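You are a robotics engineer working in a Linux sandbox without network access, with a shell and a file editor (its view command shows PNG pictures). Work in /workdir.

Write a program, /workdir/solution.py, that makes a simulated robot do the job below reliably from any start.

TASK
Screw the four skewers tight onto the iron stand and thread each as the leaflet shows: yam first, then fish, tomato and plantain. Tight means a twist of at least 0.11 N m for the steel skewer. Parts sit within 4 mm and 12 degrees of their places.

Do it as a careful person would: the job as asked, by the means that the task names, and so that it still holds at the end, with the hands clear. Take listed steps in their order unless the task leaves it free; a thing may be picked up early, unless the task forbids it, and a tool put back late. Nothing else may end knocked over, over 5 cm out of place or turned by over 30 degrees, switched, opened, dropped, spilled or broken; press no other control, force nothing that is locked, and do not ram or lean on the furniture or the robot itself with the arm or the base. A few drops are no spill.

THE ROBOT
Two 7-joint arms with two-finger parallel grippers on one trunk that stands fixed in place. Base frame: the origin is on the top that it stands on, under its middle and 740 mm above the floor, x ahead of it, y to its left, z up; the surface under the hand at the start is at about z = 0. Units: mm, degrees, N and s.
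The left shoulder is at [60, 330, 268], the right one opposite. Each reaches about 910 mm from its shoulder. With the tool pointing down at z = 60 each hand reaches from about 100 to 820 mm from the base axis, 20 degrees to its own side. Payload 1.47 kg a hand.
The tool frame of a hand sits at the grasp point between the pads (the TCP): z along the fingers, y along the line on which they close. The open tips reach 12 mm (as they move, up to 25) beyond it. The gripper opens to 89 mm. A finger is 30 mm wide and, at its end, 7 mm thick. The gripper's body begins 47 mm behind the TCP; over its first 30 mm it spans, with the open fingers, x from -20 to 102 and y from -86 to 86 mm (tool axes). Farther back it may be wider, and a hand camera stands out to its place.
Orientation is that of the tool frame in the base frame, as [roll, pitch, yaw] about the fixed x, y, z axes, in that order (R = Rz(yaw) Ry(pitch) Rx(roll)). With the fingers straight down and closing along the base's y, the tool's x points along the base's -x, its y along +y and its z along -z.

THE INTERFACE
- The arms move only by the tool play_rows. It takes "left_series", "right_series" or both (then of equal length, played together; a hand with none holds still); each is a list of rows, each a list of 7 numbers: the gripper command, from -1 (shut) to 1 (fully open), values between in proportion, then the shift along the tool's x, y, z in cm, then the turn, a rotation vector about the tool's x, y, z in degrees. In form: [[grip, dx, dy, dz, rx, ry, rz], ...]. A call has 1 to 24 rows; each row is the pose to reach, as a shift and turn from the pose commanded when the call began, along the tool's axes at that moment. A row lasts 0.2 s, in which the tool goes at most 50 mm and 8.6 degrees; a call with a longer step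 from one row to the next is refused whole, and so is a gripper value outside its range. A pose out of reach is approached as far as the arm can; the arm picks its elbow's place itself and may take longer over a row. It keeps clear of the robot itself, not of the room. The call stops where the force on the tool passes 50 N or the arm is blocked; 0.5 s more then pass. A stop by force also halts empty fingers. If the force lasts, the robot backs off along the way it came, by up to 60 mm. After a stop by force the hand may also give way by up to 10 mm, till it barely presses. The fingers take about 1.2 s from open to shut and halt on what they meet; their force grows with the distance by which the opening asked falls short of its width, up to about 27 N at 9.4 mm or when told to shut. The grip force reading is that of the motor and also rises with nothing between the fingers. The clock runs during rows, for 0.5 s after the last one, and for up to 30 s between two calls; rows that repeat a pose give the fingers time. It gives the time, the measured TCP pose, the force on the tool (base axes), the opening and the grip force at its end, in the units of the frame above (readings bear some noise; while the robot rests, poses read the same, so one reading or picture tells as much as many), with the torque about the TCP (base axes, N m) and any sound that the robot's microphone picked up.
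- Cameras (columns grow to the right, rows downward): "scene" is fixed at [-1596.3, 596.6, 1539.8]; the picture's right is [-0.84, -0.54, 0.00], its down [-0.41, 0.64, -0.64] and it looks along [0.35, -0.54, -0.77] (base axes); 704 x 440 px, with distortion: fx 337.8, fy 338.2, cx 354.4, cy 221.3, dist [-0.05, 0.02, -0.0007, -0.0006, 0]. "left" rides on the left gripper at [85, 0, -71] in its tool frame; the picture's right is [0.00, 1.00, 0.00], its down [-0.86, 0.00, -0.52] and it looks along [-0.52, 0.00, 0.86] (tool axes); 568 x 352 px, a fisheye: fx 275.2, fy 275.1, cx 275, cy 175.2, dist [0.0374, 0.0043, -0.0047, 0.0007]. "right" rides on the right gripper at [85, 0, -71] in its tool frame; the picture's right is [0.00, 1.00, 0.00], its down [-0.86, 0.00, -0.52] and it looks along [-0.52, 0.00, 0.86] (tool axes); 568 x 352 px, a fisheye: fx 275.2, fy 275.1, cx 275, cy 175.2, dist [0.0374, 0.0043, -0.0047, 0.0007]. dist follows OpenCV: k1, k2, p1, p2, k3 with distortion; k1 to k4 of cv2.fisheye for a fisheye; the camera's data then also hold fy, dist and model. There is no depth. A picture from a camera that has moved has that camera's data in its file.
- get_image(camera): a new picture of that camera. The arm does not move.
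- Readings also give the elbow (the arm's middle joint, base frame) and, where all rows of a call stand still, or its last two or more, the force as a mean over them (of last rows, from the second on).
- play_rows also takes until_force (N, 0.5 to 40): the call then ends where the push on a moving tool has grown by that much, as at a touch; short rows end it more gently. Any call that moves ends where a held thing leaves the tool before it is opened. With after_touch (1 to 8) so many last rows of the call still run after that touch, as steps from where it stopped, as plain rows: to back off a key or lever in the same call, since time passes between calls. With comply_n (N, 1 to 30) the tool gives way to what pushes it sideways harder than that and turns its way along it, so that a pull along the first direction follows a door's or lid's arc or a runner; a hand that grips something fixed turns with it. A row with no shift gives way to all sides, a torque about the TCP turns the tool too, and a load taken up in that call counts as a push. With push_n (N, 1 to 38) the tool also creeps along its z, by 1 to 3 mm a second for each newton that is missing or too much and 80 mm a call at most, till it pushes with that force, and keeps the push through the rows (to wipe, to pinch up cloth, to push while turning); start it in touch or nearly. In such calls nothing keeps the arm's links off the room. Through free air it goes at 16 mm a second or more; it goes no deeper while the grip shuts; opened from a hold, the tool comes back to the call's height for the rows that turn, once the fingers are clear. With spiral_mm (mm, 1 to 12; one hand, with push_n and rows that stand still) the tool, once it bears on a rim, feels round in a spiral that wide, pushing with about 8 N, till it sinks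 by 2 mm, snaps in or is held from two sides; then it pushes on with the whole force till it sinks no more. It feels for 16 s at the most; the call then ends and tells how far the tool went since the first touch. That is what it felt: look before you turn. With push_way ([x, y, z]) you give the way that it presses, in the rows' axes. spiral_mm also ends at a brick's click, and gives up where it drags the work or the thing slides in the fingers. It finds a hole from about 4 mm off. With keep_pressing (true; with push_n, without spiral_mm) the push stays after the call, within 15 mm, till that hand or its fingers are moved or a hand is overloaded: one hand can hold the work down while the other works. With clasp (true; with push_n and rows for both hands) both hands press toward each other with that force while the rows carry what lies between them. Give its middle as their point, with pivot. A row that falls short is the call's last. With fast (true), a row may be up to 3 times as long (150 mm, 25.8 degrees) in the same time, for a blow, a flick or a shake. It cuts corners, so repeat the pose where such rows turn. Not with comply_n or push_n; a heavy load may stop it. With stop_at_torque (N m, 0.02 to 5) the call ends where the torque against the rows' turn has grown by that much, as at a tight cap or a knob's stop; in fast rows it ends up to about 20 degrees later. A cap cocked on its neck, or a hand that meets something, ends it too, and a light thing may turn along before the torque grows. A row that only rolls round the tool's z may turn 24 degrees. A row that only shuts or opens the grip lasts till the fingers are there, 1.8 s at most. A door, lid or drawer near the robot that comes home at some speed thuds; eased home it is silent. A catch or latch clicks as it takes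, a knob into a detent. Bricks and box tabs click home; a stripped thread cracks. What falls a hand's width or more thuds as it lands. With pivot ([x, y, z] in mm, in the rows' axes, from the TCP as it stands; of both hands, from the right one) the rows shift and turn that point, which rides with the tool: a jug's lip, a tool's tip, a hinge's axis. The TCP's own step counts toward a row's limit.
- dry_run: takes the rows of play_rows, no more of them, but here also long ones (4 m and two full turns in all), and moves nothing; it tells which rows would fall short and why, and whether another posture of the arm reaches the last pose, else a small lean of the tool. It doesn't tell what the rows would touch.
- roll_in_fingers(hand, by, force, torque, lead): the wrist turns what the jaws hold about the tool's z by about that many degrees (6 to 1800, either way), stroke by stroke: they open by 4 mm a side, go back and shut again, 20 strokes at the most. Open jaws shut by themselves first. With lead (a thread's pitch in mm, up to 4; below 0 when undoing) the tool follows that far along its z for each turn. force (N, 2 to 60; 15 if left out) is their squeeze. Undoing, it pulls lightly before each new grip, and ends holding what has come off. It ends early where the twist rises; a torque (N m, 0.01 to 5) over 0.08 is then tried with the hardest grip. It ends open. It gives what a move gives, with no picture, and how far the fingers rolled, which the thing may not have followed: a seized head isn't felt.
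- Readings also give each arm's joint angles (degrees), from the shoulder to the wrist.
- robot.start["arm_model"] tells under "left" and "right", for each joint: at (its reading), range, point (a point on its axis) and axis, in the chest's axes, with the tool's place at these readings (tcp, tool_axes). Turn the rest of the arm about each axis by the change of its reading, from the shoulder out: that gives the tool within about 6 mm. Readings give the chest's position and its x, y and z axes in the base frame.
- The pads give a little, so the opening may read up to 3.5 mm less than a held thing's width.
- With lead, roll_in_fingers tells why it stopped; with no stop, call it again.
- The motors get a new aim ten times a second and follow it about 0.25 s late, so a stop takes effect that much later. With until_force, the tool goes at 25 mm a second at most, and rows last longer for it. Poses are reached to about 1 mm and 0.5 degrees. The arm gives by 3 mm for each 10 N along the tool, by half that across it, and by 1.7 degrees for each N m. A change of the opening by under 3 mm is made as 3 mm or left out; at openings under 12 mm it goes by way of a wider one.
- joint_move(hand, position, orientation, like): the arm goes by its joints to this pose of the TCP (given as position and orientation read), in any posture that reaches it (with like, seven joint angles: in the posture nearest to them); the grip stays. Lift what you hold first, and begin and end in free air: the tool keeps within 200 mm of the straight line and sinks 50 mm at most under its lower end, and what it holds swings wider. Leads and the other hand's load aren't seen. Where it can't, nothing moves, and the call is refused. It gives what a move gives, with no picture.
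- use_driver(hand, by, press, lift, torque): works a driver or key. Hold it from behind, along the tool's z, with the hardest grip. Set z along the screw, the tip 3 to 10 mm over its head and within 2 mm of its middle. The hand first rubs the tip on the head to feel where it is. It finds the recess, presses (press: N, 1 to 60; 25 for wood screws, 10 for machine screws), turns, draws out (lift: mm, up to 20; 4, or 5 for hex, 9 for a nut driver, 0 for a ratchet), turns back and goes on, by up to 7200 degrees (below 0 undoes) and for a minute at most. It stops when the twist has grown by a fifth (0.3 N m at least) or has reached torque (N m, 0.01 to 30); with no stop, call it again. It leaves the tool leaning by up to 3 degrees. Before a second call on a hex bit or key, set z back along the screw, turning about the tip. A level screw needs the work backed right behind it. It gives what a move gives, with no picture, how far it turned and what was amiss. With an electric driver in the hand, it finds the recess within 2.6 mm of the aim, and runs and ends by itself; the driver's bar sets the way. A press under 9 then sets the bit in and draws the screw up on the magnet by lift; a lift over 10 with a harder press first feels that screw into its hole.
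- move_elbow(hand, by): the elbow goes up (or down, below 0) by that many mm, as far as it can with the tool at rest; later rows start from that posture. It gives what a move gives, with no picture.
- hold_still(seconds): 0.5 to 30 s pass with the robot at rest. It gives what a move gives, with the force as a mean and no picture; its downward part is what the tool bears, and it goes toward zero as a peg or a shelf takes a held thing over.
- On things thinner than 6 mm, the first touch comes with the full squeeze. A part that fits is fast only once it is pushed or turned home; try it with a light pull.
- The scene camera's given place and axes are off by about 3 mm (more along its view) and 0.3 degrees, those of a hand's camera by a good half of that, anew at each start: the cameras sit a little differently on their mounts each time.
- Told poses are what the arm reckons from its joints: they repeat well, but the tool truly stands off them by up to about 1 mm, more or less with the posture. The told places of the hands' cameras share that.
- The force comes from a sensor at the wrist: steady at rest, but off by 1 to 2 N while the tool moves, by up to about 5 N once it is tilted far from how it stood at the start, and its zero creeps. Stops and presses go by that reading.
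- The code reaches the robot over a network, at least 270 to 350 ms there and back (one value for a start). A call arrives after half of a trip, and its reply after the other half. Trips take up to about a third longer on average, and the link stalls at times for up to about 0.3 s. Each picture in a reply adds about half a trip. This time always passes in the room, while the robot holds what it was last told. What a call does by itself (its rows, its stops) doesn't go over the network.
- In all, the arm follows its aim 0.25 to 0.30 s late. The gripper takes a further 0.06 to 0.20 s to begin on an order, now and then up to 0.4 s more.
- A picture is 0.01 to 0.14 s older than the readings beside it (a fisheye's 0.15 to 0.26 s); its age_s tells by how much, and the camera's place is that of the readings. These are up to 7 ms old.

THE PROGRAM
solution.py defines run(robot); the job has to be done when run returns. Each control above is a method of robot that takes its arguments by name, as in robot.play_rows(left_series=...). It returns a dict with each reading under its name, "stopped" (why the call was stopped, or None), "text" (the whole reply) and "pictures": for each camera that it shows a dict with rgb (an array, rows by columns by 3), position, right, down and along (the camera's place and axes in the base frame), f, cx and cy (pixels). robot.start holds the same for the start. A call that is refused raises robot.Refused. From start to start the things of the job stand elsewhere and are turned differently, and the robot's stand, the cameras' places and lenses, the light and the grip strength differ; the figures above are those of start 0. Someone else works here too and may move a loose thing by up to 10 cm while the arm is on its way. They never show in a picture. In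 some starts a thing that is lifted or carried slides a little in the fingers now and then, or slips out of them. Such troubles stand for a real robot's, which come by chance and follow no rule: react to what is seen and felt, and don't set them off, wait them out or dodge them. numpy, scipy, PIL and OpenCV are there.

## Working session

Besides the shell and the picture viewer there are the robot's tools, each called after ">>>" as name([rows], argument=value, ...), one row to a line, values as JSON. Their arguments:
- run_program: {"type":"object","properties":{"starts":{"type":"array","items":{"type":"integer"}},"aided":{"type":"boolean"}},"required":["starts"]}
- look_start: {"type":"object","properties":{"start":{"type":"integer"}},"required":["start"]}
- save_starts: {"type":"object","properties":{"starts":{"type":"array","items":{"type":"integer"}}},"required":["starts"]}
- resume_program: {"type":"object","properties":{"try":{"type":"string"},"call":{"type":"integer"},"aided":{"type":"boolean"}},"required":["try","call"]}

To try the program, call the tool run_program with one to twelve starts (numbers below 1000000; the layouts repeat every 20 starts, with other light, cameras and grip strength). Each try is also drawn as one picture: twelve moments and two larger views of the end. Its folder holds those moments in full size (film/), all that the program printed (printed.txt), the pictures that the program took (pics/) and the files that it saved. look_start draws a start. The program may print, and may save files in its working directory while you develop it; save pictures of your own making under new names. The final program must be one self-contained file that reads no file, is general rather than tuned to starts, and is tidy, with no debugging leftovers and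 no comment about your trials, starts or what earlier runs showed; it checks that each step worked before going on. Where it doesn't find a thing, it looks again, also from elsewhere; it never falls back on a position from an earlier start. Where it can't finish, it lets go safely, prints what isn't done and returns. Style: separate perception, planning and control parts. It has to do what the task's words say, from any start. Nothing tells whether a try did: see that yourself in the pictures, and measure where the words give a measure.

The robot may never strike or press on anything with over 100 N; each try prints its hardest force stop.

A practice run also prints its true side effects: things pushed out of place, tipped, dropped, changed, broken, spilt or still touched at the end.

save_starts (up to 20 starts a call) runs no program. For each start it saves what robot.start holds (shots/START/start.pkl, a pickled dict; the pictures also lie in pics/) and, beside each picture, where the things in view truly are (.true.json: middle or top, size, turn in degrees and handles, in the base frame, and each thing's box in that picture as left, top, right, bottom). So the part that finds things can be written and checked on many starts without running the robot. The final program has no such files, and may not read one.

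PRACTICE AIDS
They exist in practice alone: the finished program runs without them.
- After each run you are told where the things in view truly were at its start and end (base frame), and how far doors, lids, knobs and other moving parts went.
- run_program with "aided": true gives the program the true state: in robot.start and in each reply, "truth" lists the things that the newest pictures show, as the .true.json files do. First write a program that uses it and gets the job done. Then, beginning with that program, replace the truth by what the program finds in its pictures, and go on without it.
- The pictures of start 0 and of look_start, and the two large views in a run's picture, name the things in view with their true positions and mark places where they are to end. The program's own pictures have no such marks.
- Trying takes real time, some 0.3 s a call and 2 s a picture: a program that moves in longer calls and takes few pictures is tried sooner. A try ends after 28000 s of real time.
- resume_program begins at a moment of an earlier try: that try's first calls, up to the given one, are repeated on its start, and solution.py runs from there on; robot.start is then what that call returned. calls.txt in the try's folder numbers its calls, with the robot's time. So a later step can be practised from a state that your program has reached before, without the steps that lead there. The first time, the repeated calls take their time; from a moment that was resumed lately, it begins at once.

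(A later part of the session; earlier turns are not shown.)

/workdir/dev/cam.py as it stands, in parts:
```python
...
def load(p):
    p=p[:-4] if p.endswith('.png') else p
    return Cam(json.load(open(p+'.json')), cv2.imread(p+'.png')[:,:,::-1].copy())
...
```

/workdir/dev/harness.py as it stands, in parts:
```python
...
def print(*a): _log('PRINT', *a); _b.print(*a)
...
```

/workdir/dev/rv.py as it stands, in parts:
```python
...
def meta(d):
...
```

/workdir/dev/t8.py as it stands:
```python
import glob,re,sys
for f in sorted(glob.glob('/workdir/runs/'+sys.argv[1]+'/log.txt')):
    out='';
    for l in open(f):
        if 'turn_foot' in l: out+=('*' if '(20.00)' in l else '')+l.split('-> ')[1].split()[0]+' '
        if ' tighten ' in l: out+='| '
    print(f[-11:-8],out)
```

>>> run_program(starts=[460,461,463,465,467,469,471,472,462,470], aided=true)

```text
start 460: the program ran to its end; ended at 1251 s after 688 calls; force stops 0; side effects: none; picture: runs/025_start460/film.png
truly, at the start (base frame, mm): iron skewer stand middle [247.0, -154.0, 13.0], turned -84.0 degrees; yam chunk middle [209.0, 202.0, 15.0], turned -90.0 degrees; fish chunk middle [198.0, -312.0, 15.0], turned -90.0 degrees; cherry tomato middle [198.0, -378.0, 17.0], turned -90.0 degrees; plantain chunk middle [273.0, 202.0, 14.0], turned -90.0 degrees; yam chunk middle [209.0, 144.0, 15.0], turned -90.0 degrees; fish chunk middle [256.0, -312.0, 15.0], turned -90.0 degrees; cherry tomato middle [256.0, -378.0, 17.0], turned -90.0 degrees; plantain chunk middle [273.0, 144.0, 14.0], turned -90.0 degrees; yam chunk middle [209.0, 86.0, 15.0], turned -90.0 degrees; fish chunk middle [314.0, -312.0, 15.0], turned -90.0 degrees; cherry tomato middle [314.0, -378.0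, 17.0], turned -90.0 degrees; plantain chunk middle [273.0, 86.0, 14.0], turned -90.0 degrees; yam chunk middle [209.0, 28.0, 15.0], turned -90.0 degrees; fish chunk middle [372.0, -312.0, 15.0], turned -90.0 degrees; cherry tomato middle [372.0, -378.0, 17.0], turned -90.0 degrees
truly, at the end (base frame, mm): iron skewer stand middle [247.0, -153.0, 13.0], turned -84.0 degrees; yam chunk middle [282.0, -111.0, 43.0], turned -80.0 degrees; fish chunk middle [282.0, -111.0, 65.0], turned -86.0 degrees; cherry tomato middle [282.0, -110.0, 88.0], turned -84.0 degrees; plantain chunk middle [204.0, -120.0, 110.0], turned -83.0 degrees; yam chunk middle [205.0, -119.0, 43.0], turned -78.0 degrees; fish chunk middle [204.0, -120.0, 65.0], turned -87.0 degrees; cherry tomato middle [205.0, -118.0, 88.0], turned -83.0 degrees; plantain chunk middle [290.0, -187.0, 110.0], turned -83.0 degrees; plantain chunk middle [213.0, -196.0, 110.0], turned -82.0 degrees; yam chunk middle [213.0, -196.0, 43.0], turned -75.0 degrees; fish chunk middle [213.0, -196.0, 65.0], turned -80.0 degrees; cherry tomato middle [213.0, -196.0, 88.0], turned -81.0 degrees; plantain chunk middle [282.0, -111.0, 110.0], turned -41.0 degrees; steel skewer middle [282.0, -110.0, 78.0], turned -90.0 degrees; steel skewer middle [204.0, -119.0, 78.0], turned -90.0 degrees
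Done. The skewers took 0.27, 0.23, 0.21, 0.22 N m.

start 461: the program ran to its end; ended at 1253 s after 722 calls; force stops 0; side effects: none; picture: runs/025_start461/film.png
truly, at the start (base frame, mm): iron skewer stand middle [351.0, -168.0, 13.0], turned -90.0 degrees; yam chunk middle [259.0, 152.0, 15.0], turned -90.0 degrees; fish chunk middle [248.0, -362.0, 15.0], turned -90.0 degrees; cherry tomato middle [248.0, -428.0, 17.0], turned -90.0 degrees; plantain chunk middle [323.0, 152.0, 14.0], turned -90.0 degrees; yam chunk middle [259.0, 94.0, 15.0], turned -90.0 degrees; fish chunk middle [306.0, -362.0, 15.0], turned -90.0 degrees; cherry tomato middle [306.0, -428.0, 17.0], turned -90.0 degrees; plantain chunk middle [323.0, 94.0, 14.0], turned -90.0 degrees; yam chunk middle [259.0, 36.0, 15.0], turned -90.0 degrees; fish chunk middle [364.0, -362.0, 15.0], turned -90.0 degrees; cherry tomato middle [364.0, -428.0, 17.0], turned -90.0 degrees; plantain chunk middle [323.0, 36.0, 14.0], turned -90.0 degrees; yam chunk middle [259.0, -22.0, 15.0], turned -90.0 degrees; fish chunk middle [422.0, -362.0, 15.0], turned -90.0 degrees; cherry tomato middle [422.0, -428.0, 17.0], turned -90.0 degrees
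truly, at the end (base frame, mm): iron skewer stand middle [351.0, -169.0, 13.0], turned -90.0 degrees; yam chunk middle [390.0, -130.0, 43.0], turned -91.0 degrees; fish chunk middle [390.0, -130.0, 65.0], turned -91.0 degrees; cherry tomato middle [390.0, -129.0, 88.0], turned -91.0 degrees; plantain chunk middle [312.0, -130.0, 110.0], turned -91.0 degrees; yam chunk middle [312.0, -130.0, 43.0], turned -84.0 degrees; fish chunk middle [312.0, -129.0, 65.0], turned -95.0 degrees; cherry tomato middle [312.0, -129.0, 88.0], turned -94.0 degrees; plantain chunk middle [389.0, -208.0, 110.0], turned -91.0 degrees; plantain chunk middle [311.0, -208.0, 110.0], turned -90.0 degrees; yam chunk middle [312.0, -207.0, 43.0], turned -90.0 degrees; fish chunk middle [311.0, -208.0, 65.0], turned -92.0 degrees; cherry tomato middle [312.0, -207.0, 88.0], turned -98.0 degrees; plantain chunk middle [390.0, -131.0, 110.0], turned -45.0 degrees; steel skewer middle [390.0, -130.0, 78.0], turned -88.0 degrees; steel skewer middle [312.0, -129.0, 78.0], turned -90.0 degrees
Done. The skewers took 0.16, 0.17, 0.19, 0.20 N m.

start 463: the program ran to its end; ended at 1434 s after 807 calls; force stops 0; side effects: none; picture: runs/025_start463/film.png
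truly, at the start (base frame, mm): iron skewer stand middle [302.0, -120.0, 13.0], turned -91.0 degrees; yam chunk middle [259.0, 202.0, 15.0], turned -90.0 degrees; fish chunk middle [252.0, -303.0, 15.0], turned -98.0 degrees; cherry tomato middle [243.0, -368.0, 17.0], turned -98.0 degrees; plantain chunk middle [323.0, 202.0, 14.0], turned -90.0 degrees; yam chunk middle [259.0, 144.0, 15.0], turned -90.0 degrees; fish chunk middle [310.0, -311.0, 15.0], turned -98.0 degrees; cherry tomato middle [301.0, -376.0, 17.0], turned -98.0 degrees; plantain chunk middle [323.0, 144.0, 14.0], turned -90.0 degrees; yam chunk middle [259.0, 86.0, 15.0], turned -90.0 degrees; fish chunk middle [367.0, -319.0, 15.0], turned -98.0 degrees; cherry tomato middle [358.0, -384.0, 17.0], turned -98.0 degrees; plantain chunk middle [323.0, 86.0, 14.0], turned -90.0 degrees; yam chunk middle [259.0, 28.0, 15.0], turned -90.0 degrees; fish chunk middle [425.0, -327.0, 15.0], turned -98.0 degrees; cherry tomato middle [416.0, -392.0, 17.0], turned -98.0 degrees
truly, at the end (base frame, mm): iron skewer stand middle [302.0, -120.0, 13.0], turned -91.0 degrees; yam chunk middle [263.0, -81.0, 43.0], turned -91.0 degrees; fish chunk middle [341.0, -82.0, 65.0], turned -91.0 degrees; cherry tomato middle [342.0, -81.0, 88.0], turned -100.0 degrees; plantain chunk middle [264.0, -81.0, 110.0], turned -91.0 degrees; yam chunk middle [340.0, -160.0, 43.0], turned -82.0 degrees; fish chunk middle [263.0, -80.0, 65.0], turned -90.0 degrees; plantain chunk middle [340.0, -159.0, 110.0], turned -91.0 degrees; yam chunk middle [262.0, -159.0, 43.0], turned -91.0 degrees; fish chunk middle [340.0, -160.0, 65.0], turned -91.0 degrees; cherry tomato middle [340.0, -159.0, 88.0], turned -98.0 degrees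; plantain chunk middle [262.0, -159.0, 110.0], turned -87.0 degrees; yam chunk middle [341.0, -81.0, 43.0], turned -90.0 degrees; fish chunk middle [262.0, -159.0, 65.0], turned -91.0 degrees; cherry tomato middle [262.0, -159.0, 88.0], turned -102.0 degrees; plantain chunk middle [342.0, -82.0, 110.0], turned 140.0 degrees
Done. The skewers took 0.20, 0.24, 0.18, 0.20 N m.

start 465: the program ran to its end; ended at 1290 s after 709 calls; force stops 0; side effects: none; picture: runs/025_start465/film.png
truly, at the start (base frame, mm): iron skewer stand middle [324.0, -194.0, 13.0], turned -81.0 degrees; yam chunk middle [257.0, 154.0, 15.0], turned -89.0 degrees; fish chunk middle [251.0, -360.0, 15.0], turned -98.0 degrees; cherry tomato middle [242.0, -426.0, 17.0], turned -98.0 degrees; plantain chunk middle [321.0, 155.0, 14.0], turned -89.0 degrees; yam chunk middle [258.0, 96.0, 15.0], turned -89.0 degrees; fish chunk middle [309.0, -368.0, 15.0], turned -98.0 degrees; cherry tomato middle [300.0, -434.0, 17.0], turned -98.0 degrees; plantain chunk middle [322.0, 97.0, 14.0], turned -89.0 degrees; yam chunk middle [260.0, 38.0, 15.0], turned -89.0 degrees; fish chunk middle [366.0, -376.0, 15.0], turned -98.0 degrees; cherry tomato middle [357.0, -442.0, 17.0], turned -98.0 degrees; plantain chunk middle [341.0, 40.0, 14.0], turned 29.0 degrees; yam chunk middle [261.0, -20.0, 15.0], turned -89.0 degrees; fish chunk middle [424.0, -384.0, 15.0], turned -98.0 degrees; cherry tomato middle [415.0, -450.0, 17.0], turned -98.0 degrees
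truly, at the end (base frame, mm): iron skewer stand middle [324.0, -194.0, 13.0], turned -82.0 degrees; yam chunk middle [357.0, -150.0, 43.0], turned -77.0 degrees; fish chunk middle [357.0, -150.0, 65.0], turned -82.0 degrees; cherry tomato middle [356.0, -149.0, 88.0], turned -91.0 degrees; plantain chunk middle [356.0, -149.0, 110.0], turned -76.0 degrees; yam chunk middle [279.0, -162.0, 43.0], turned -72.0 degrees; fish chunk middle [280.0, -161.0, 65.0], turned -86.0 degrees; cherry tomato middle [368.0, -226.0, 88.0], turned -91.0 degrees; plantain chunk middle [279.0, -161.0, 110.0], turned -84.0 degrees; yam chunk middle [369.0, -226.0, 43.0], turned -85.0 degrees; fish chunk middle [368.0, -227.0, 65.0], turned -84.0 degrees; cherry tomato middle [280.0, -160.0, 88.0], turned -50.0 degrees; plantain chunk middle [291.0, -238.0, 110.0], turned 44.0 degrees; yam chunk middle [291.0, -239.0, 43.0], turned -79.0 degrees; fish chunk middle [291.0, -239.0, 65.0], turned -79.0 degrees; cherry tomato middle [291.0, -237.0, 88.0], turned -92.0 degrees
A part is no longer where it was seen; looking for it again.
Done. The skewers took 0.25, 0.26, 0.19, 0.21 N m.

start 467: the program ran to its end; ended at 1308 s after 721 calls; force stops 0; side effects: none; picture: runs/025_start467/film.png
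truly, at the start (base frame, mm): iron skewer stand middle [267.0, -183.0, 13.0], turned 76.0 degrees; yam chunk middle [209.0, 152.0, 15.0], turned -90.0 degrees; fish chunk middle [196.0, -357.0, 15.0], turned -91.0 degrees; cherry tomato middle [194.0, -423.0, 17.0], turned -91.0 degrees; plantain chunk middle [273.0, 152.0, 14.0], turned -90.0 degrees; yam chunk middle [209.0, 94.0, 15.0], turned -90.0 degrees; fish chunk middle [254.0, -358.0, 15.0], turned -91.0 degrees; cherry tomato middle [252.0, -424.0, 17.0], turned -91.0 degrees; plantain chunk middle [273.0, 94.0, 14.0], turned -90.0 degrees; yam chunk middle [209.0, 36.0, 15.0], turned -90.0 degrees; fish chunk middle [312.0, -359.0, 15.0], turned -91.0 degrees; cherry tomato middle [310.0, -425.0, 17.0], turned -91.0 degrees; plantain chunk middle [273.0, 36.0, 14.0], turned -90.0 degrees; yam chunk middle [209.0, -22.0, 15.0], turned -90.0 degrees; fish chunk middle [370.0, -360.0, 15.0], turned -91.0 degrees; cherry tomato middle [368.0, -426.0, 17.0], turned -91.0 degrees
truly, at the end (base frame, mm): iron skewer stand middle [267.0, -182.0, 13.0], turned 77.0 degrees; yam chunk middle [296.0, -229.0, 43.0], turned -102.0 degrees; fish chunk middle [315.0, -153.0, 65.0], turned -103.0 degrees; cherry tomato middle [314.0, -154.0, 88.0], turned -105.0 degrees; plantain chunk middle [238.0, -135.0, 110.0], turned -103.0 degrees; yam chunk middle [314.0, -154.0, 43.0], turned -100.0 degrees; fish chunk middle [238.0, -136.0, 65.0], turned -105.0 degrees; cherry tomato middle [238.0, -135.0, 88.0], turned -109.0 degrees; plantain chunk middle [296.0, -228.0, 110.0], turned -98.0 degrees; yam chunk middle [221.0, -211.0, 43.0], turned -103.0 degrees; plantain chunk middle [221.0, -210.0, 110.0], turned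 -102.0 degrees; yam chunk middle [238.0, -135.0, 43.0], turned -103.0 degrees; fish chunk middle [221.0, -211.0, 65.0], turned -103.0 degrees; cherry tomato middle [220.0, -211.0, 88.0], turned -104.0 degrees; plantain chunk middle [314.0, -152.0, 110.0], turned 158.0 degrees; steel skewer middle [314.0, -153.0, 78.0], turned -90.0 degrees
A part is no longer where it was seen; looking for it again.
Done. The skewers took 0.24, 0.26, 0.21, 0.30 N m.

start 469: the program ran to its end; ended at 159 s after 92 calls; force stops 0; side effects: none; picture: runs/025_start469/film.png
truly, at the start (base frame, mm): iron skewer stand middle [248.0, -94.0, 13.0], turned -83.0 degrees; yam chunk middle [209.0, 252.0, 15.0], turned -90.0 degrees; fish chunk middle [198.0, -262.0, 15.0], turned -90.0 degrees; cherry tomato middle [198.0, -328.0, 17.0], turned -90.0 degrees; plantain chunk middle [273.0, 252.0, 14.0], turned -90.0 degrees; yam chunk middle [209.0, 194.0, 15.0], turned -90.0 degrees; fish chunk middle [256.0, -262.0, 15.0], turned -90.0 degrees; cherry tomato middle [256.0, -328.0, 17.0], turned -90.0 degrees; plantain chunk middle [273.0, 194.0, 14.0], turned -90.0 degrees; yam chunk middle [209.0, 136.0, 15.0], turned -90.0 degrees; fish chunk middle [314.0, -262.0, 15.0], turned -90.0 degrees; cherry tomato middle [314.0, -328.0, 17.0], turned -90.0 degrees; plantain chunk middle [273.0, 136.0, 14.0], turned -90.0 degrees; yam chunk middle [209.0, 78.0, 15.0], turned -90.0 degrees; fish chunk middle [372.0, -262.0, 15.0], turned -90.0 degrees; cherry tomato middle [372.0, -328.0, 17.0], turned -90.0 degrees
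truly, at the end (base frame, mm): iron skewer stand middle [248.0, -94.0, 13.0], turned -83.0 degrees; yam chunk middle [209.0, 252.0, 15.0], turned -90.0 degrees; fish chunk middle [198.0, -262.0, 15.0], turned -90.0 degrees; cherry tomato middle [198.0, -328.0, 17.0], turned -90.0 degrees; plantain chunk middle [273.0, 252.0, 14.0], turned -90.0 degrees; yam chunk middle [209.0, 194.0, 15.0], turned -90.0 degrees; fish chunk middle [256.0, -262.0, 15.0], turned -90.0 degrees; cherry tomato middle [256.0, -328.0, 17.0], turned -90.0 degrees; plantain chunk middle [273.0, 194.0, 14.0], turned -90.0 degrees; yam chunk middle [209.0, 136.0, 15.0], turned -90.0 degrees; fish chunk middle [314.0, -262.0, 15.0], turned -90.0 degrees; cherry tomato middle [314.0, -328.0, 17.0], turned -90.0 degrees; plantain chunk middle [273.0, 136.0, 14.0], turned -90.0 degrees; yam chunk middle [209.0, 78.0, 15.0], turned -90.0 degrees; fish chunk middle [372.0, -262.0, 15.0], turned -90.0 degrees; cherry tomato middle [372.0, -328.0, 17.0], turned -90.0 degrees
Setback: the left hand fell short of its pose.
Setback: the left hand fell short of its pose.
Setback: the left hand fell short of its pose.
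Setback: the left hand fell short of its pose.
Setback: the left hand fell short of its pose.
Not done: skewer 1 is not on the stand and bears no food; skewer 2 is not on the stand and bears no food; skewer 3 is not on the stand and bears no food; skewer 4 is not on the stand and bears no food.

start 471: the program ran to its end; ended at 1274 s after 740 calls; force stops 0; side effects: none; picture: runs/025_start471/film.png
truly, at the start (base frame, mm): iron skewer stand middle [365.0, -196.0, 13.0], turned -84.0 degrees; yam chunk middle [259.0, 152.0, 15.0], turned -90.0 degrees; fish chunk middle [246.0, -364.0, 15.0], turned -93.0 degrees; cherry tomato middle [243.0, -430.0, 17.0], turned -93.0 degrees; plantain chunk middle [323.0, 152.0, 14.0], turned -90.0 degrees; yam chunk middle [259.0, 94.0, 15.0], turned -90.0 degrees; fish chunk middle [304.0, -367.0, 15.0], turned -93.0 degrees; cherry tomato middle [301.0, -433.0, 17.0], turned -93.0 degrees; plantain chunk middle [323.0, 94.0, 14.0], turned -90.0 degrees; yam chunk middle [259.0, 36.0, 15.0], turned -90.0 degrees; fish chunk middle [362.0, -369.0, 15.0], turned -93.0 degrees; cherry tomato middle [359.0, -435.0, 17.0], turned -93.0 degrees; plantain chunk middle [323.0, 36.0, 14.0], turned -90.0 degrees; yam chunk middle [259.0, -22.0, 15.0], turned -90.0 degrees; fish chunk middle [420.0, -372.0, 15.0], turned -93.0 degrees; cherry tomato middle [417.0, -438.0, 17.0], turned -93.0 degrees
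truly, at the end (base frame, mm): iron skewer stand middle [364.0, -196.0, 13.0], turned -84.0 degrees; yam chunk middle [399.0, -153.0, 43.0], turned -85.0 degrees; fish chunk middle [400.0, -152.0, 65.0], turned -88.0 degrees; cherry tomato middle [399.0, -153.0, 88.0], turned -92.0 degrees; plantain chunk middle [399.0, -153.0, 110.0], turned -83.0 degrees; yam chunk middle [322.0, -161.0, 43.0], turned -85.0 degrees; fish chunk middle [322.0, -161.0, 65.0], turned -86.0 degrees; cherry tomato middle [322.0, -161.0, 88.0], turned -87.0 degrees; plantain chunk middle [322.0, -162.0, 110.0], turned -83.0 degrees; yam chunk middle [407.0, -231.0, 43.0], turned -85.0 degrees; fish chunk middle [407.0, -230.0, 65.0], turned -94.0 degrees; plantain chunk middle [408.0, -231.0, 110.0], turned -83.0 degrees; yam chunk middle [329.0, -239.0, 43.0], turned -85.0 degrees; fish chunk middle [330.0, -238.0, 65.0], turned -82.0 degrees; cherry tomato middle [329.0, -238.0, 88.0], turned -87.0 degrees; plantain chunk middle [330.0, -239.0, 110.0], turned -83.0 degrees
Done. The skewers took 0.24, 0.23, 0.18, 0.21 N m.

start 472: the program ran to its end; ended at 1206 s after 659 calls; force stops 0; side effects: none; picture: runs/025_start472/film.png
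truly, at the start (base frame, mm): iron skewer stand middle [265.0, -154.0, 13.0], turned -94.0 degrees; yam chunk middle [203.0, 201.0, 15.0], turned -90.0 degrees; fish chunk middle [198.0, -312.0, 15.0], turned -90.0 degrees; cherry tomato middle [198.0, -378.0, 17.0], turned -90.0 degrees; plantain chunk middle [267.0, 201.0, 14.0], turned -90.0 degrees; yam chunk middle [203.0, 143.0, 15.0], turned -90.0 degrees; fish chunk middle [256.0, -312.0, 15.0], turned -90.0 degrees; cherry tomato middle [256.0, -378.0, 17.0], turned -90.0 degrees; plantain chunk middle [267.0, 143.0, 14.0], turned -90.0 degrees; yam chunk middle [202.0, 85.0, 15.0], turned -90.0 degrees; fish chunk middle [314.0, -312.0, 15.0], turned -90.0 degrees; cherry tomato middle [314.0, -378.0, 17.0], turned -90.0 degrees; plantain chunk middle [266.0, 85.0, 14.0], turned -90.0 degrees; yam chunk middle [202.0, 27.0, 15.0], turned -90.0 degrees; fish chunk middle [372.0, -312.0, 15.0], turned -90.0 degrees; cherry tomato middle [372.0, -378.0, 17.0], turned -90.0 degrees
truly, at the end (base frame, mm): iron skewer stand middle [265.0, -154.0, 13.0], turned -94.0 degrees; yam chunk middle [306.0, -118.0, 43.0], turned -93.0 degrees; fish chunk middle [306.0, -118.0, 65.0], turned 87.0 degrees; cherry tomato middle [307.0, -118.0, 88.0], turned -94.0 degrees; plantain chunk middle [306.0, -118.0, 110.0], turned -94.0 degrees; yam chunk middle [229.0, -112.0, 43.0], turned -89.0 degrees; fish chunk middle [229.0, -111.0, 65.0], turned 87.0 degrees; cherry tomato middle [229.0, -112.0, 88.0], turned -94.0 degrees; plantain chunk middle [229.0, -112.0, 110.0], turned -94.0 degrees; plantain chunk middle [300.0, -196.0, 110.0], turned -94.0 degrees; yam chunk middle [224.0, -190.0, 43.0], turned -88.0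 degrees; fish chunk middle [224.0, -190.0, 65.0], turned -97.0 degrees; cherry tomato middle [223.0, -189.0, 88.0], turned -94.0 degrees; plantain chunk middle [223.0, -190.0, 110.0], turned -94.0 degrees; steel skewer middle [306.0, -117.0, 78.0], turned -90.0 degrees; steel skewer middle [229.0, -112.0, 78.0], turned -90.0 degrees
Done. The skewers took 0.32, 0.28, 0.27, 0.28 N m.

start 462: the program ran to its end; ended at 1930 s after 1148 calls; force stops 0; side effects: none; picture: runs/025_start462/film.png
truly, at the start (base frame, mm): iron skewer stand middle [306.0, -188.0, 13.0], turned -87.0 degrees; yam chunk middle [259.0, 152.0, 15.0], turned -90.0 degrees; fish chunk middle [246.0, -359.0, 15.0], turned -86.0 degrees; cherry tomato middle [251.0, -425.0, 17.0], turned -86.0 degrees; plantain chunk middle [323.0, 152.0, 14.0], turned -90.0 degrees; yam chunk middle [259.0, 94.0, 15.0], turned -90.0 degrees; fish chunk middle [304.0, -355.0, 15.0], turned -86.0 degrees; cherry tomato middle [309.0, -421.0, 17.0], turned -86.0 degrees; plantain chunk middle [323.0, 94.0, 14.0], turned -90.0 degrees; yam chunk middle [259.0, 36.0, 15.0], turned -90.0 degrees; fish chunk middle [362.0, -351.0, 15.0], turned -86.0 degrees; cherry tomato middle [367.0, -416.0, 17.0], turned -86.0 degrees; plantain chunk middle [341.0, 34.0, 14.0], turned 171.0 degrees; yam chunk middle [259.0, -22.0, 15.0], turned -90.0 degrees; fish chunk middle [420.0, -346.0, 15.0], turned -86.0 degrees; cherry tomato middle [425.0, -412.0, 17.0], turned -86.0 degrees
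truly, at the end (base frame, mm): iron skewer stand middle [306.0, -187.0, 13.0], turned -87.0 degrees; yam chunk middle [257.0, 152.0, 15.0], turned -90.0 degrees; fish chunk middle [246.0, -359.0, 15.0], turned -86.0 degrees; cherry tomato middle [251.0, -425.0, 17.0], turned -86.0 degrees; plantain chunk middle [321.0, 153.0, 14.0], turned -90.0 degrees; yam chunk middle [266.0, -151.0, 43.0], turned -80.0 degrees; fish chunk middle [266.0, -151.0, 65.0], turned -87.0 degrees; cherry tomato middle [266.0, -150.0, 88.0], turned -83.0 degrees; plantain chunk middle [266.0, -150.0, 110.0], turned -84.0 degrees; yam chunk middle [347.0, -224.0, 43.0], turned -87.0 degrees; fish chunk middle [348.0, -224.0, 65.0], turned -87.0 degrees; cherry tomato middle [347.0, -224.0, 88.0], turned -82.0 degrees; plantain chunk middle [348.0, -225.0, 110.0], turned 173.0 degrees; yam chunk middle [270.0, -228.0, 43.0], turned -84.0 degrees; fish chunk middle [269.0, -228.0, 65.0], turned -86.0 degrees; plantain chunk middle [270.0, -228.0, 110.0], turned -87.0 degrees
Setback: the left hand stopped in row 3 (left hand): the held thing left the tool; the commanded pose is now the measured one.
Setback: the left hand stopped in row 3 (left hand): the held thing left the tool; the commanded pose is now the measured one.
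A part is no longer where it was seen; looking for it again.
A part is no longer where it was seen; looking for it again.
A part is no longer where it was seen; looking for it again.
A part is no longer where it was seen; looking for it again.
A part is no longer where it was seen; looking for it again.
Setback: no loose skewer is in sight.
A part is no longer where it was seen; looking for it again.
A part is no longer where it was seen; looking for it again.
A part is no longer where it was seen; looking for it again.
A part is no longer where it was seen; looking for it again.
A part is no longer where it was seen; looking for it again.
Setback: no loose skewer is in sight.
A part is no longer where it was seen; looking for it again.
A part is no longer where it was seen; looking for it again.
A part is no longer where it was seen; looking for it again.
A part is no longer where it was seen; looking for it again.
A part is no longer where it was seen; looking for it again.
Setback: no loose skewer is in sight.
A part is no longer where it was seen; looking for it again.
A part is no longer where it was seen; looking for it again.
A part is no longer where it was seen; looking for it again.
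A part is no longer where it was seen; looking for it again.
A part is no longer where it was seen; looking for it again.
Setback: no loose skewer is in sight.
A part is no longer where it was seen; looking for it again.
A part is no longer where it was seen; looking for it again.
A part is no longer where it was seen; looking for it again.
A part is no longer where it was seen; looking for it again.
A part is no longer where it was seen; looking for it again.
Setback: no loose skewer is in sight.
Setback: the fingers closed on no plantain.
Not done: skewer 4 is not on the stand and bears no food.

start 470: the program ran to its end; ended at 1103 s after 602 calls; force stops 0; side effects: none; picture: runs/025_start470/film.png
truly, at the start (base frame, mm): iron skewer stand middle [286.0, -172.0, 13.0], turned 93.0 degrees; yam chunk middle [259.0, 152.0, 15.0], turned -90.0 degrees; fish chunk middle [248.0, -366.0, 15.0], turned -93.0 degrees; cherry tomato middle [244.0, -432.0, 17.0], turned -93.0 degrees; plantain chunk middle [323.0, 152.0, 14.0], turned -90.0 degrees; yam chunk middle [259.0, 94.0, 15.0], turned -90.0 degrees; fish chunk middle [306.0, -369.0, 15.0], turned -93.0 degrees; cherry tomato middle [302.0, -435.0, 17.0], turned -93.0 degrees; plantain chunk middle [323.0, 94.0, 14.0], turned -90.0 degrees; yam chunk middle [259.0, 36.0, 15.0], turned -90.0 degrees; fish chunk middle [363.0, -372.0, 15.0], turned -93.0 degrees; cherry tomato middle [360.0, -438.0, 17.0], turned -93.0 degrees; plantain chunk middle [311.0, 23.0, 14.0], turned -68.0 degrees; yam chunk middle [259.0, -22.0, 15.0], turned -90.0 degrees; fish chunk middle [421.0, -375.0, 15.0], turned -93.0 degrees; cherry tomato middle [418.0, -441.0, 17.0], turned -93.0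 degrees
truly, at the end (base frame, mm): iron skewer stand middle [286.0, -172.0, 13.0], turned 93.0 degrees; yam chunk middle [327.0, -209.0, 43.0], turned -90.0 degrees; fish chunk middle [323.0, -131.0, 65.0], turned -87.0 degrees; cherry tomato middle [324.0, -131.0, 88.0], turned -91.0 degrees; plantain chunk middle [246.0, -135.0, 110.0], turned -87.0 degrees; yam chunk middle [249.0, -213.0, 43.0], turned -83.0 degrees; fish chunk middle [245.0, -135.0, 65.0], turned -86.0 degrees; cherry tomato middle [246.0, -135.0, 88.0], turned -91.0 degrees; plantain chunk middle [327.0, -209.0, 110.0], turned -87.0 degrees; yam chunk middle [323.0, -131.0, 43.0], turned -87.0 degrees; fish chunk middle [327.0, -209.0, 65.0], turned -86.0 degrees; plantain chunk middle [250.0, -213.0, 110.0], turned -65.0 degrees; yam chunk middle [245.0, -135.0, 43.0], turned -86.0 degrees; fish chunk middle [249.0, -213.0, 65.0], turned -83.0 degrees; cherry tomato middle [249.0, -213.0, 88.0], turned -90.0 degrees; plantain chunk middle [324.0, -132.0, 110.0], turned 45.0 degrees
Done. The skewers took 0.24, 0.26, 0.34, 0.26 N m.
```

```bash
cd /workdir && cut -c1-260 runs/025_start469/log.txt | head -30; echo; grep -n "" runs/025_start462/log.txt | cut -c1-230 | sed -n 1,12p;  grep -n -B6 -A6 "STOP" runs/025_start462/log.txt | cut -c1-230 | head -60; cd dev; python3 t8.py '025_*'
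```

```text
  20.5 #12 move_elbow right [ 30. -27.  23. 158.  14.  48.  35.] [246.4, -94.9, 130.0]
  20.5 #12 TEXT right hand out of reach, approached as far as the arm can: row 1
  28.1 #16 calibrate (right, [246.4 -94.7]) -> None [248.1 -93.1] 6.75 err [0.1 0.9] -0.2 mount [ 0.8  1.2 -1.9 -0.1 -0.1 -0. ]
  35.4 #19 TEXT left hand out of reach, approached as far as the arm can: row 1 (row 1: joint 2, 7 at its end (1 is at the shoulder); short by 31.0 mm and 0.0 degrees)
  35.4 #19 PRINT Setback: the left hand fell short of its pose.
  36.8 #20 move_elbow right [  -6.  -32.  -24.  138.  -13.   72. -113.] [330.6, -519.9, 259.6]
  36.8 #20 TEXT right hand out of reach, approached as far as the arm can: row 1
  52.2 #31 move_elbow right [ 21. -29.  31. 158.  19.  49.  31.] [248.1, -94.1, 129.8]
  52.2 #31 TEXT right hand out of reach, approached as far as the arm can: row 1
  59.8 #35 calibrate (right, [247.8 -93.7]) -> None [248.4 -93.1] 7.00 err [0.4 0.9] 0.0 mount [ 0.9  0.3 -1.8 -0.  -0.3 -0.1]
  67.3 #38 TEXT left hand out of reach, approached as far as the arm can: row 1 (row 1: joint 2, 7 at its end (1 is at the shoulder); short by 28.0 mm and 0.0 degrees)
  67.3 #38 PRINT Setback: the left hand fell short of its pose.
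  88.9 #52 calibrate (right, [248.3 -93.8]) -> None [248.6 -93.2] 7.00 err [0.6 0.8] 0.0 mount [ 0.7  0.6 -2.  -0.1 -0.3 -0.1]
  96.0 #55 TEXT left hand out of reach, approached as far as the arm can: row 1 (row 1: joint 2, 7 at its end (1 is at the shoulder); short by 28.0 mm and 0.0 degrees)
  96.0 #55 PRINT Setback: the left hand fell short of its pose.
 119.6 #70 calibrate (right, [248.3 -93.7]) -> None [248.4 -93.1] 7.00 err [0.4 0.9] 0.0 mount [ 1.   1.  -1.7 -0.  -0.2 -0. ]
 127.5 #73 TEXT left hand out of reach, approached as far as the arm can: row 1 (row 1: joint 2, 7 at its end (1 is at the shoulder); short by 33.0 mm and 0.0 degrees)
 127.5 #73 PRINT Setback: the left hand fell short of its pose.
 143.0 #84 move_elbow right [ 22. -29.  31. 158.  19.  49.  31.] [248.0, -93.7, 129.6]
 143.0 #84 TEXT right hand out of reach, approached as far as the arm can: row 1
 150.5 #88 calibrate (right, [247.8 -93.6]) -> None [248.6 -93.2] 7.00 err [0.6 0.8] 0.0 mount [ 0.7  0.8 -2.  -0.1 -0.2 -0.1]
 157.7 #91 TEXT left hand out of reach, approached as far as the arm can: row 1 (row 1: joint 2, 7 at its end (1 is at the shoulder); short by 26.0 mm and 0.0 degrees)
 157.7 #91 PRINT Setback: the left hand fell short of its pose.
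 159.2 #92 PRINT Not done: skewer 1 is not on the stand and bears no food; skewer 2 is not on the stand and bears no food; skewer 3 is not on the stand and bears no food; skewer 4 is not on the stand and bears no food.
 159.2 #92 END cpu 3

1:   5.2 #2 move_elbow right [  42.  -16.  -32.  128.  -10.   66. -165.] [457.6, -278.2, 244.8]
2:   5.2 #2 TEXT right hand out of reach, approached as far as the arm can: row 1
3:  29.4 #16 calibrate (right, [ 303.3 -186.4]) -> None [ 307.  -187.6] 2.75 err [1.  0.4] -0.2 mount [-1.8  1.7  2.1  0.  -0.3 -0. ]
4:  56.6 #30 calibrate (left, [ 303.3 -186.4]) -> None [ 306.8 -187.9] 2.50 err [0.8 0.1] -0.5 mount [-0.8 -0.1 -1.1  0.1 -0.1 -0.1]
5:  56.6 #30 first_look () -> None 20: (fish@[ 246.4 -359.4]/6 q1.38, fish@[ 304.1 -355.1]/3 q1.59, fish@[ 361.9 -350.4]/3 q1.60, fish@[ 420.  -346.2]/3 q1.61, plantain@[323.4  94. ]/0 q1.93, plantain@[323.5 -22.4]/0 q1.91, planta
6:  64.5 #34 confirm (left, sk@[387.6 -22.6] q0.94) -> True 
7:  74.3 #40 grip_rod (left, sk@[387.6 -22.6] q0.94) -> [-0.6  0.  90.9] pos [387.6 -22.7  94.9] F [-0.3  0.5  0. ] gap 4.8 sq 26.8 q [ 29  14  19 125  -6  42 -38]
8:  80.2 #44 stand_is_in_place (left, view) -> True 
9:  90.9 #49 feel_down (left, [-0.6  0.  90.9], [ 269.6 -228.5]) -> 19.00 pos [ 269.  -229.3  109.9] F [-0.1  0.3 -0.2] gap 4.8 sq 26.2 q [ 51  33  23  94 -15  56 -11]
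10: 157.5 #76 spin_down (left, 2, 6) -> None pos [ 269.5 -229.4  106.3] F [ 0.1  0.4 -0.3] gap 16.1 sq 0.2 q [ 50  34  24  94 -16  56 -11]
11: 173.6 #84 turn_foot (left, [ 269.6 -228.5], (28.00)) -> 0.16 pos [ 273.6 -223.2   47.1] F [-0.7 -0.4  0.4] gap 35.5 sq 0.1 q [  16   46   48  113   30   24 -105]
12: 183.3 #91 turn_foot (left, [ 269.6 -228.5], (4.00, 4.00, 4.00)) -> 0.24 pos [ 273.9 -222.9   47. ] F [-0.4 -0.6  0.2] gap 35.5 sq 0.0 q [  16   46   48  113   30   24 -104]
22- 320.5 #159 tighten (left, 3) -> 0.21 
23- 325.8 #162 move_elbow left [ 38.  25.  32.  94. -14.  65. -88.] [306.7, -187.8, 192.8]
24- 325.8 #162 TEXT left hand out of reach, approached as far as the arm can: row 1
25- 329.1 #164 sight_stand (left) -> None [ 306.8 -187.8] 2.75 err [0.8 0.2] -0.2
26- 334.7 #167 confirm (left, sk@[387.2  93.8] q0.92) -> True 
27- 346.2 #174 grip_rod (left, sk@[387.2  93.8] q0.92) -> [-0.7  0.  91.2] pos [387.5  93.6  95.2] F [-0.3  0.1  0.1] gap 4.8 sq 26.4 q [ 25   0  11 141   0  39 -54]
28: 348.3 #175 STOP stopped in row 3 (left hand): the held thing left the tool; the commanded pose is now the measured one
29- 348.3 #175 PRINT Setback: the left hand stopped in row 3 (left hand): the held thing left the tool; the commanded pose is now the measured one.
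30- 362.3 #185 survey (right) -> None 17: (fish@[ 246.3 -359.1]/3 q1.43, fish@[ 304.2 -354.6]/3 q1.61, fish@[ 362.  -350.1]/6 q1.62, fish@[ 420.1 -345.8]/3 q1.62, plantain@[323.4  94. ]/0 q1.93, plantain@[323.5 -22.4]/0 q1.91, pla
31- 372.9 #190 survey (left) -> None 18: (fish@[ 246.3 -359.1]/3 q1.43, fish@[ 304.2 -354.6]/3 q1.61, fish@[ 362.  -350.1]/6 q1.62, fish@[ 420.1 -345.8]/3 q1.62, plantain@[323.3  94.3]/0 q1.92, plantain@[323.3 -22. ]/0 q1.91, plan
32- 377.6 #193 confirm (left, sk@[387.2  94.5] q0.91) -> True 
33- 387.7 #199 grip_rod (left, sk@[387.2  94.5] q0.91) -> [ 0.1 -0.  91.5] pos [387.4  94.6  95.5] F [-0.3  0.1  0.3] gap 4.8 sq 25.8 q [ 23   0  13 141   0  39 -54]
34: 390.0 #200 STOP stopped in row 3 (left hand): the held thing left the tool; the commanded pose is now the measured one
35- 390.0 #200 PRINT Setback: the left hand stopped in row 3 (left hand): the held thing left the tool; the commanded pose is now the measured one.
36- 404.0 #210 survey (right) -> None 17: (fish@[ 246.7 -359.2]/9 q1.43, fish@[ 304.5 -354.9]/3 q1.59, fish@[ 362.1 -350.3]/3 q1.61, fish@[ 420.4 -346. ]/3 q1.62, plantain@[323.3  94.3]/0 q1.92, plantain@[323.3 -22. ]/0 q1.91, pla
37- 414.6 #215 survey (left) -> None 17: (fish@[ 246.7 -359.2]/9 q1.43, fish@[ 304.5 -354.9]/3 q1.59, fish@[ 362.1 -350.3]/3 q1.61, fish@[ 420.4 -346. ]/3 q1.62, plantain@[323.1  94.7]/0 q1.92, plantain@[323.2 152.8]/0 q1.86, plan
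38- 419.1 #218 confirm (left, sk@[386.4 152.9] q0.79) -> True 
39- 430.7 #225 grip_rod (left, sk@[386.4 152.9] q0.79) -> [ 0.3  0.  90.7] pos [386.7 153.1  94.7] F [0.1 0.  0.2] gap 4.8 sq 26.3 q [ 19  -5   9 148   2  38 -63]
40- 437.0 #229 stand_is_in_place (left, view) -> True 
460 0.19 0.27 | 0.19 0.23 | 0.17 0.21 | 0.22 0.22 | 
461 0.14 0.16 0.09 0.15 0.15 0.06 0.16 0.11 | 0.17 0.14 0.08 0.15 0.16 0.09 0.17 0.13 | 0.19 0.15 0.08 0.19 | 0.17 0.20 | 
462 0.16 0.24 | 0.17 0.21 | 0.21 0.23 | 
463 0.20 0.12 0.07 0.11 0.14 0.12 0.15 0.14 | 0.24 0.15 0.03 0.13 0.14 0.10 0.20 | 0.14 0.16 0.08 0.18 | 0.17 0.17 0.08 0.14 0.16 0.10 0.20 | 
465 0.25 0.17 0.08 0.11 0.20 | 0.26 0.16 0.09 0.16 0.19 | 0.17 0.14 0.12 0.16 0.19 | 0.18 0.21 | 
467 0.24 0.24 | 0.24 0.26 | 0.16 0.16 0.16 0.21 | 0.18 0.30 | 
469 
470 0.23 0.24 | 0.22 0.26 | 0.34 0.30 | 0.20 0.26 | 
471 0.13 0.12 0.15 0.24 | 0.23 0.13 0.09 0.19 | 0.18 0.16 0.15 0.16 0.13 0.10 0.18 | 0.16 0.16 0.10 0.17 0.15 0.15 0.21 | 
472 0.32 0.25 | 0.21 0.28 | 0.22 0.27 | 0.28 0.25 | 
```

```bash
cd /workdir && python3 dev/rv.py 025_start462:199,201,212,213,214,215 ; sed -n 1,22p runs/025_start469/calls.txt | cut -c1-200; python3 - <<'EOF'
import json
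M=json.load(open('/workdir/runs/025_start462/meta.json'))
for m in M:
    if 195<m['n']<230:
        print(m['n'],m['tag'],[ (t['centre'],t['yaw'],t['tilt']) for t in m['truth'] if 'steel' in t['name']])
EOF
```

```text
/workdir/runs/025_start462/pics/237_left.png grip_rod [387.4  94.6  95.5]
/workdir/runs/025_start462/pics/237_left.png grip_rod [387.4  94.6  95.5]
/workdir/runs/025_start462/pics/253_left.png survey_views [330.2 161.2 239.6]
/workdir/runs/025_start462/pics/253_left.png survey_views [330.2 161.2 239.6]
/workdir/runs/025_start462/pics/253_left.png survey_views [330.2 161.2 239.6]
/workdir/runs/025_start462/pics/255_left.png survey_views [329.8  30.1 239.5]
1 3.5 s play_rows
2 7.1 s play_rows
3 7.5 s get_image
4 9.6 s play_rows
5 9.9 s get_image
6 12.3 s play_rows
7 12.7 s get_image
8 14.8 s play_rows
9 15.0 s get_image
10 18.6 s play_rows
11 18.9 s get_image
12 20.5 s move_elbow
13 23.9 s play_rows
14 24.3 s get_image
15 28.1 s play_rows
16 28.4 s get_image
17 30.4 s play_rows
18 34.3 s play_rows
19 35.4 s play_rows
20 36.8 s move_elbow
21 38.9 s play_rows
22 39.2 s get_image
199 grip_rod []
206 survey_views []
208 survey_views []
210 survey_views []
213 survey_views []
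215 survey_views []
218 confirm []
225 grip_rod []
229 seat_skewer []
```

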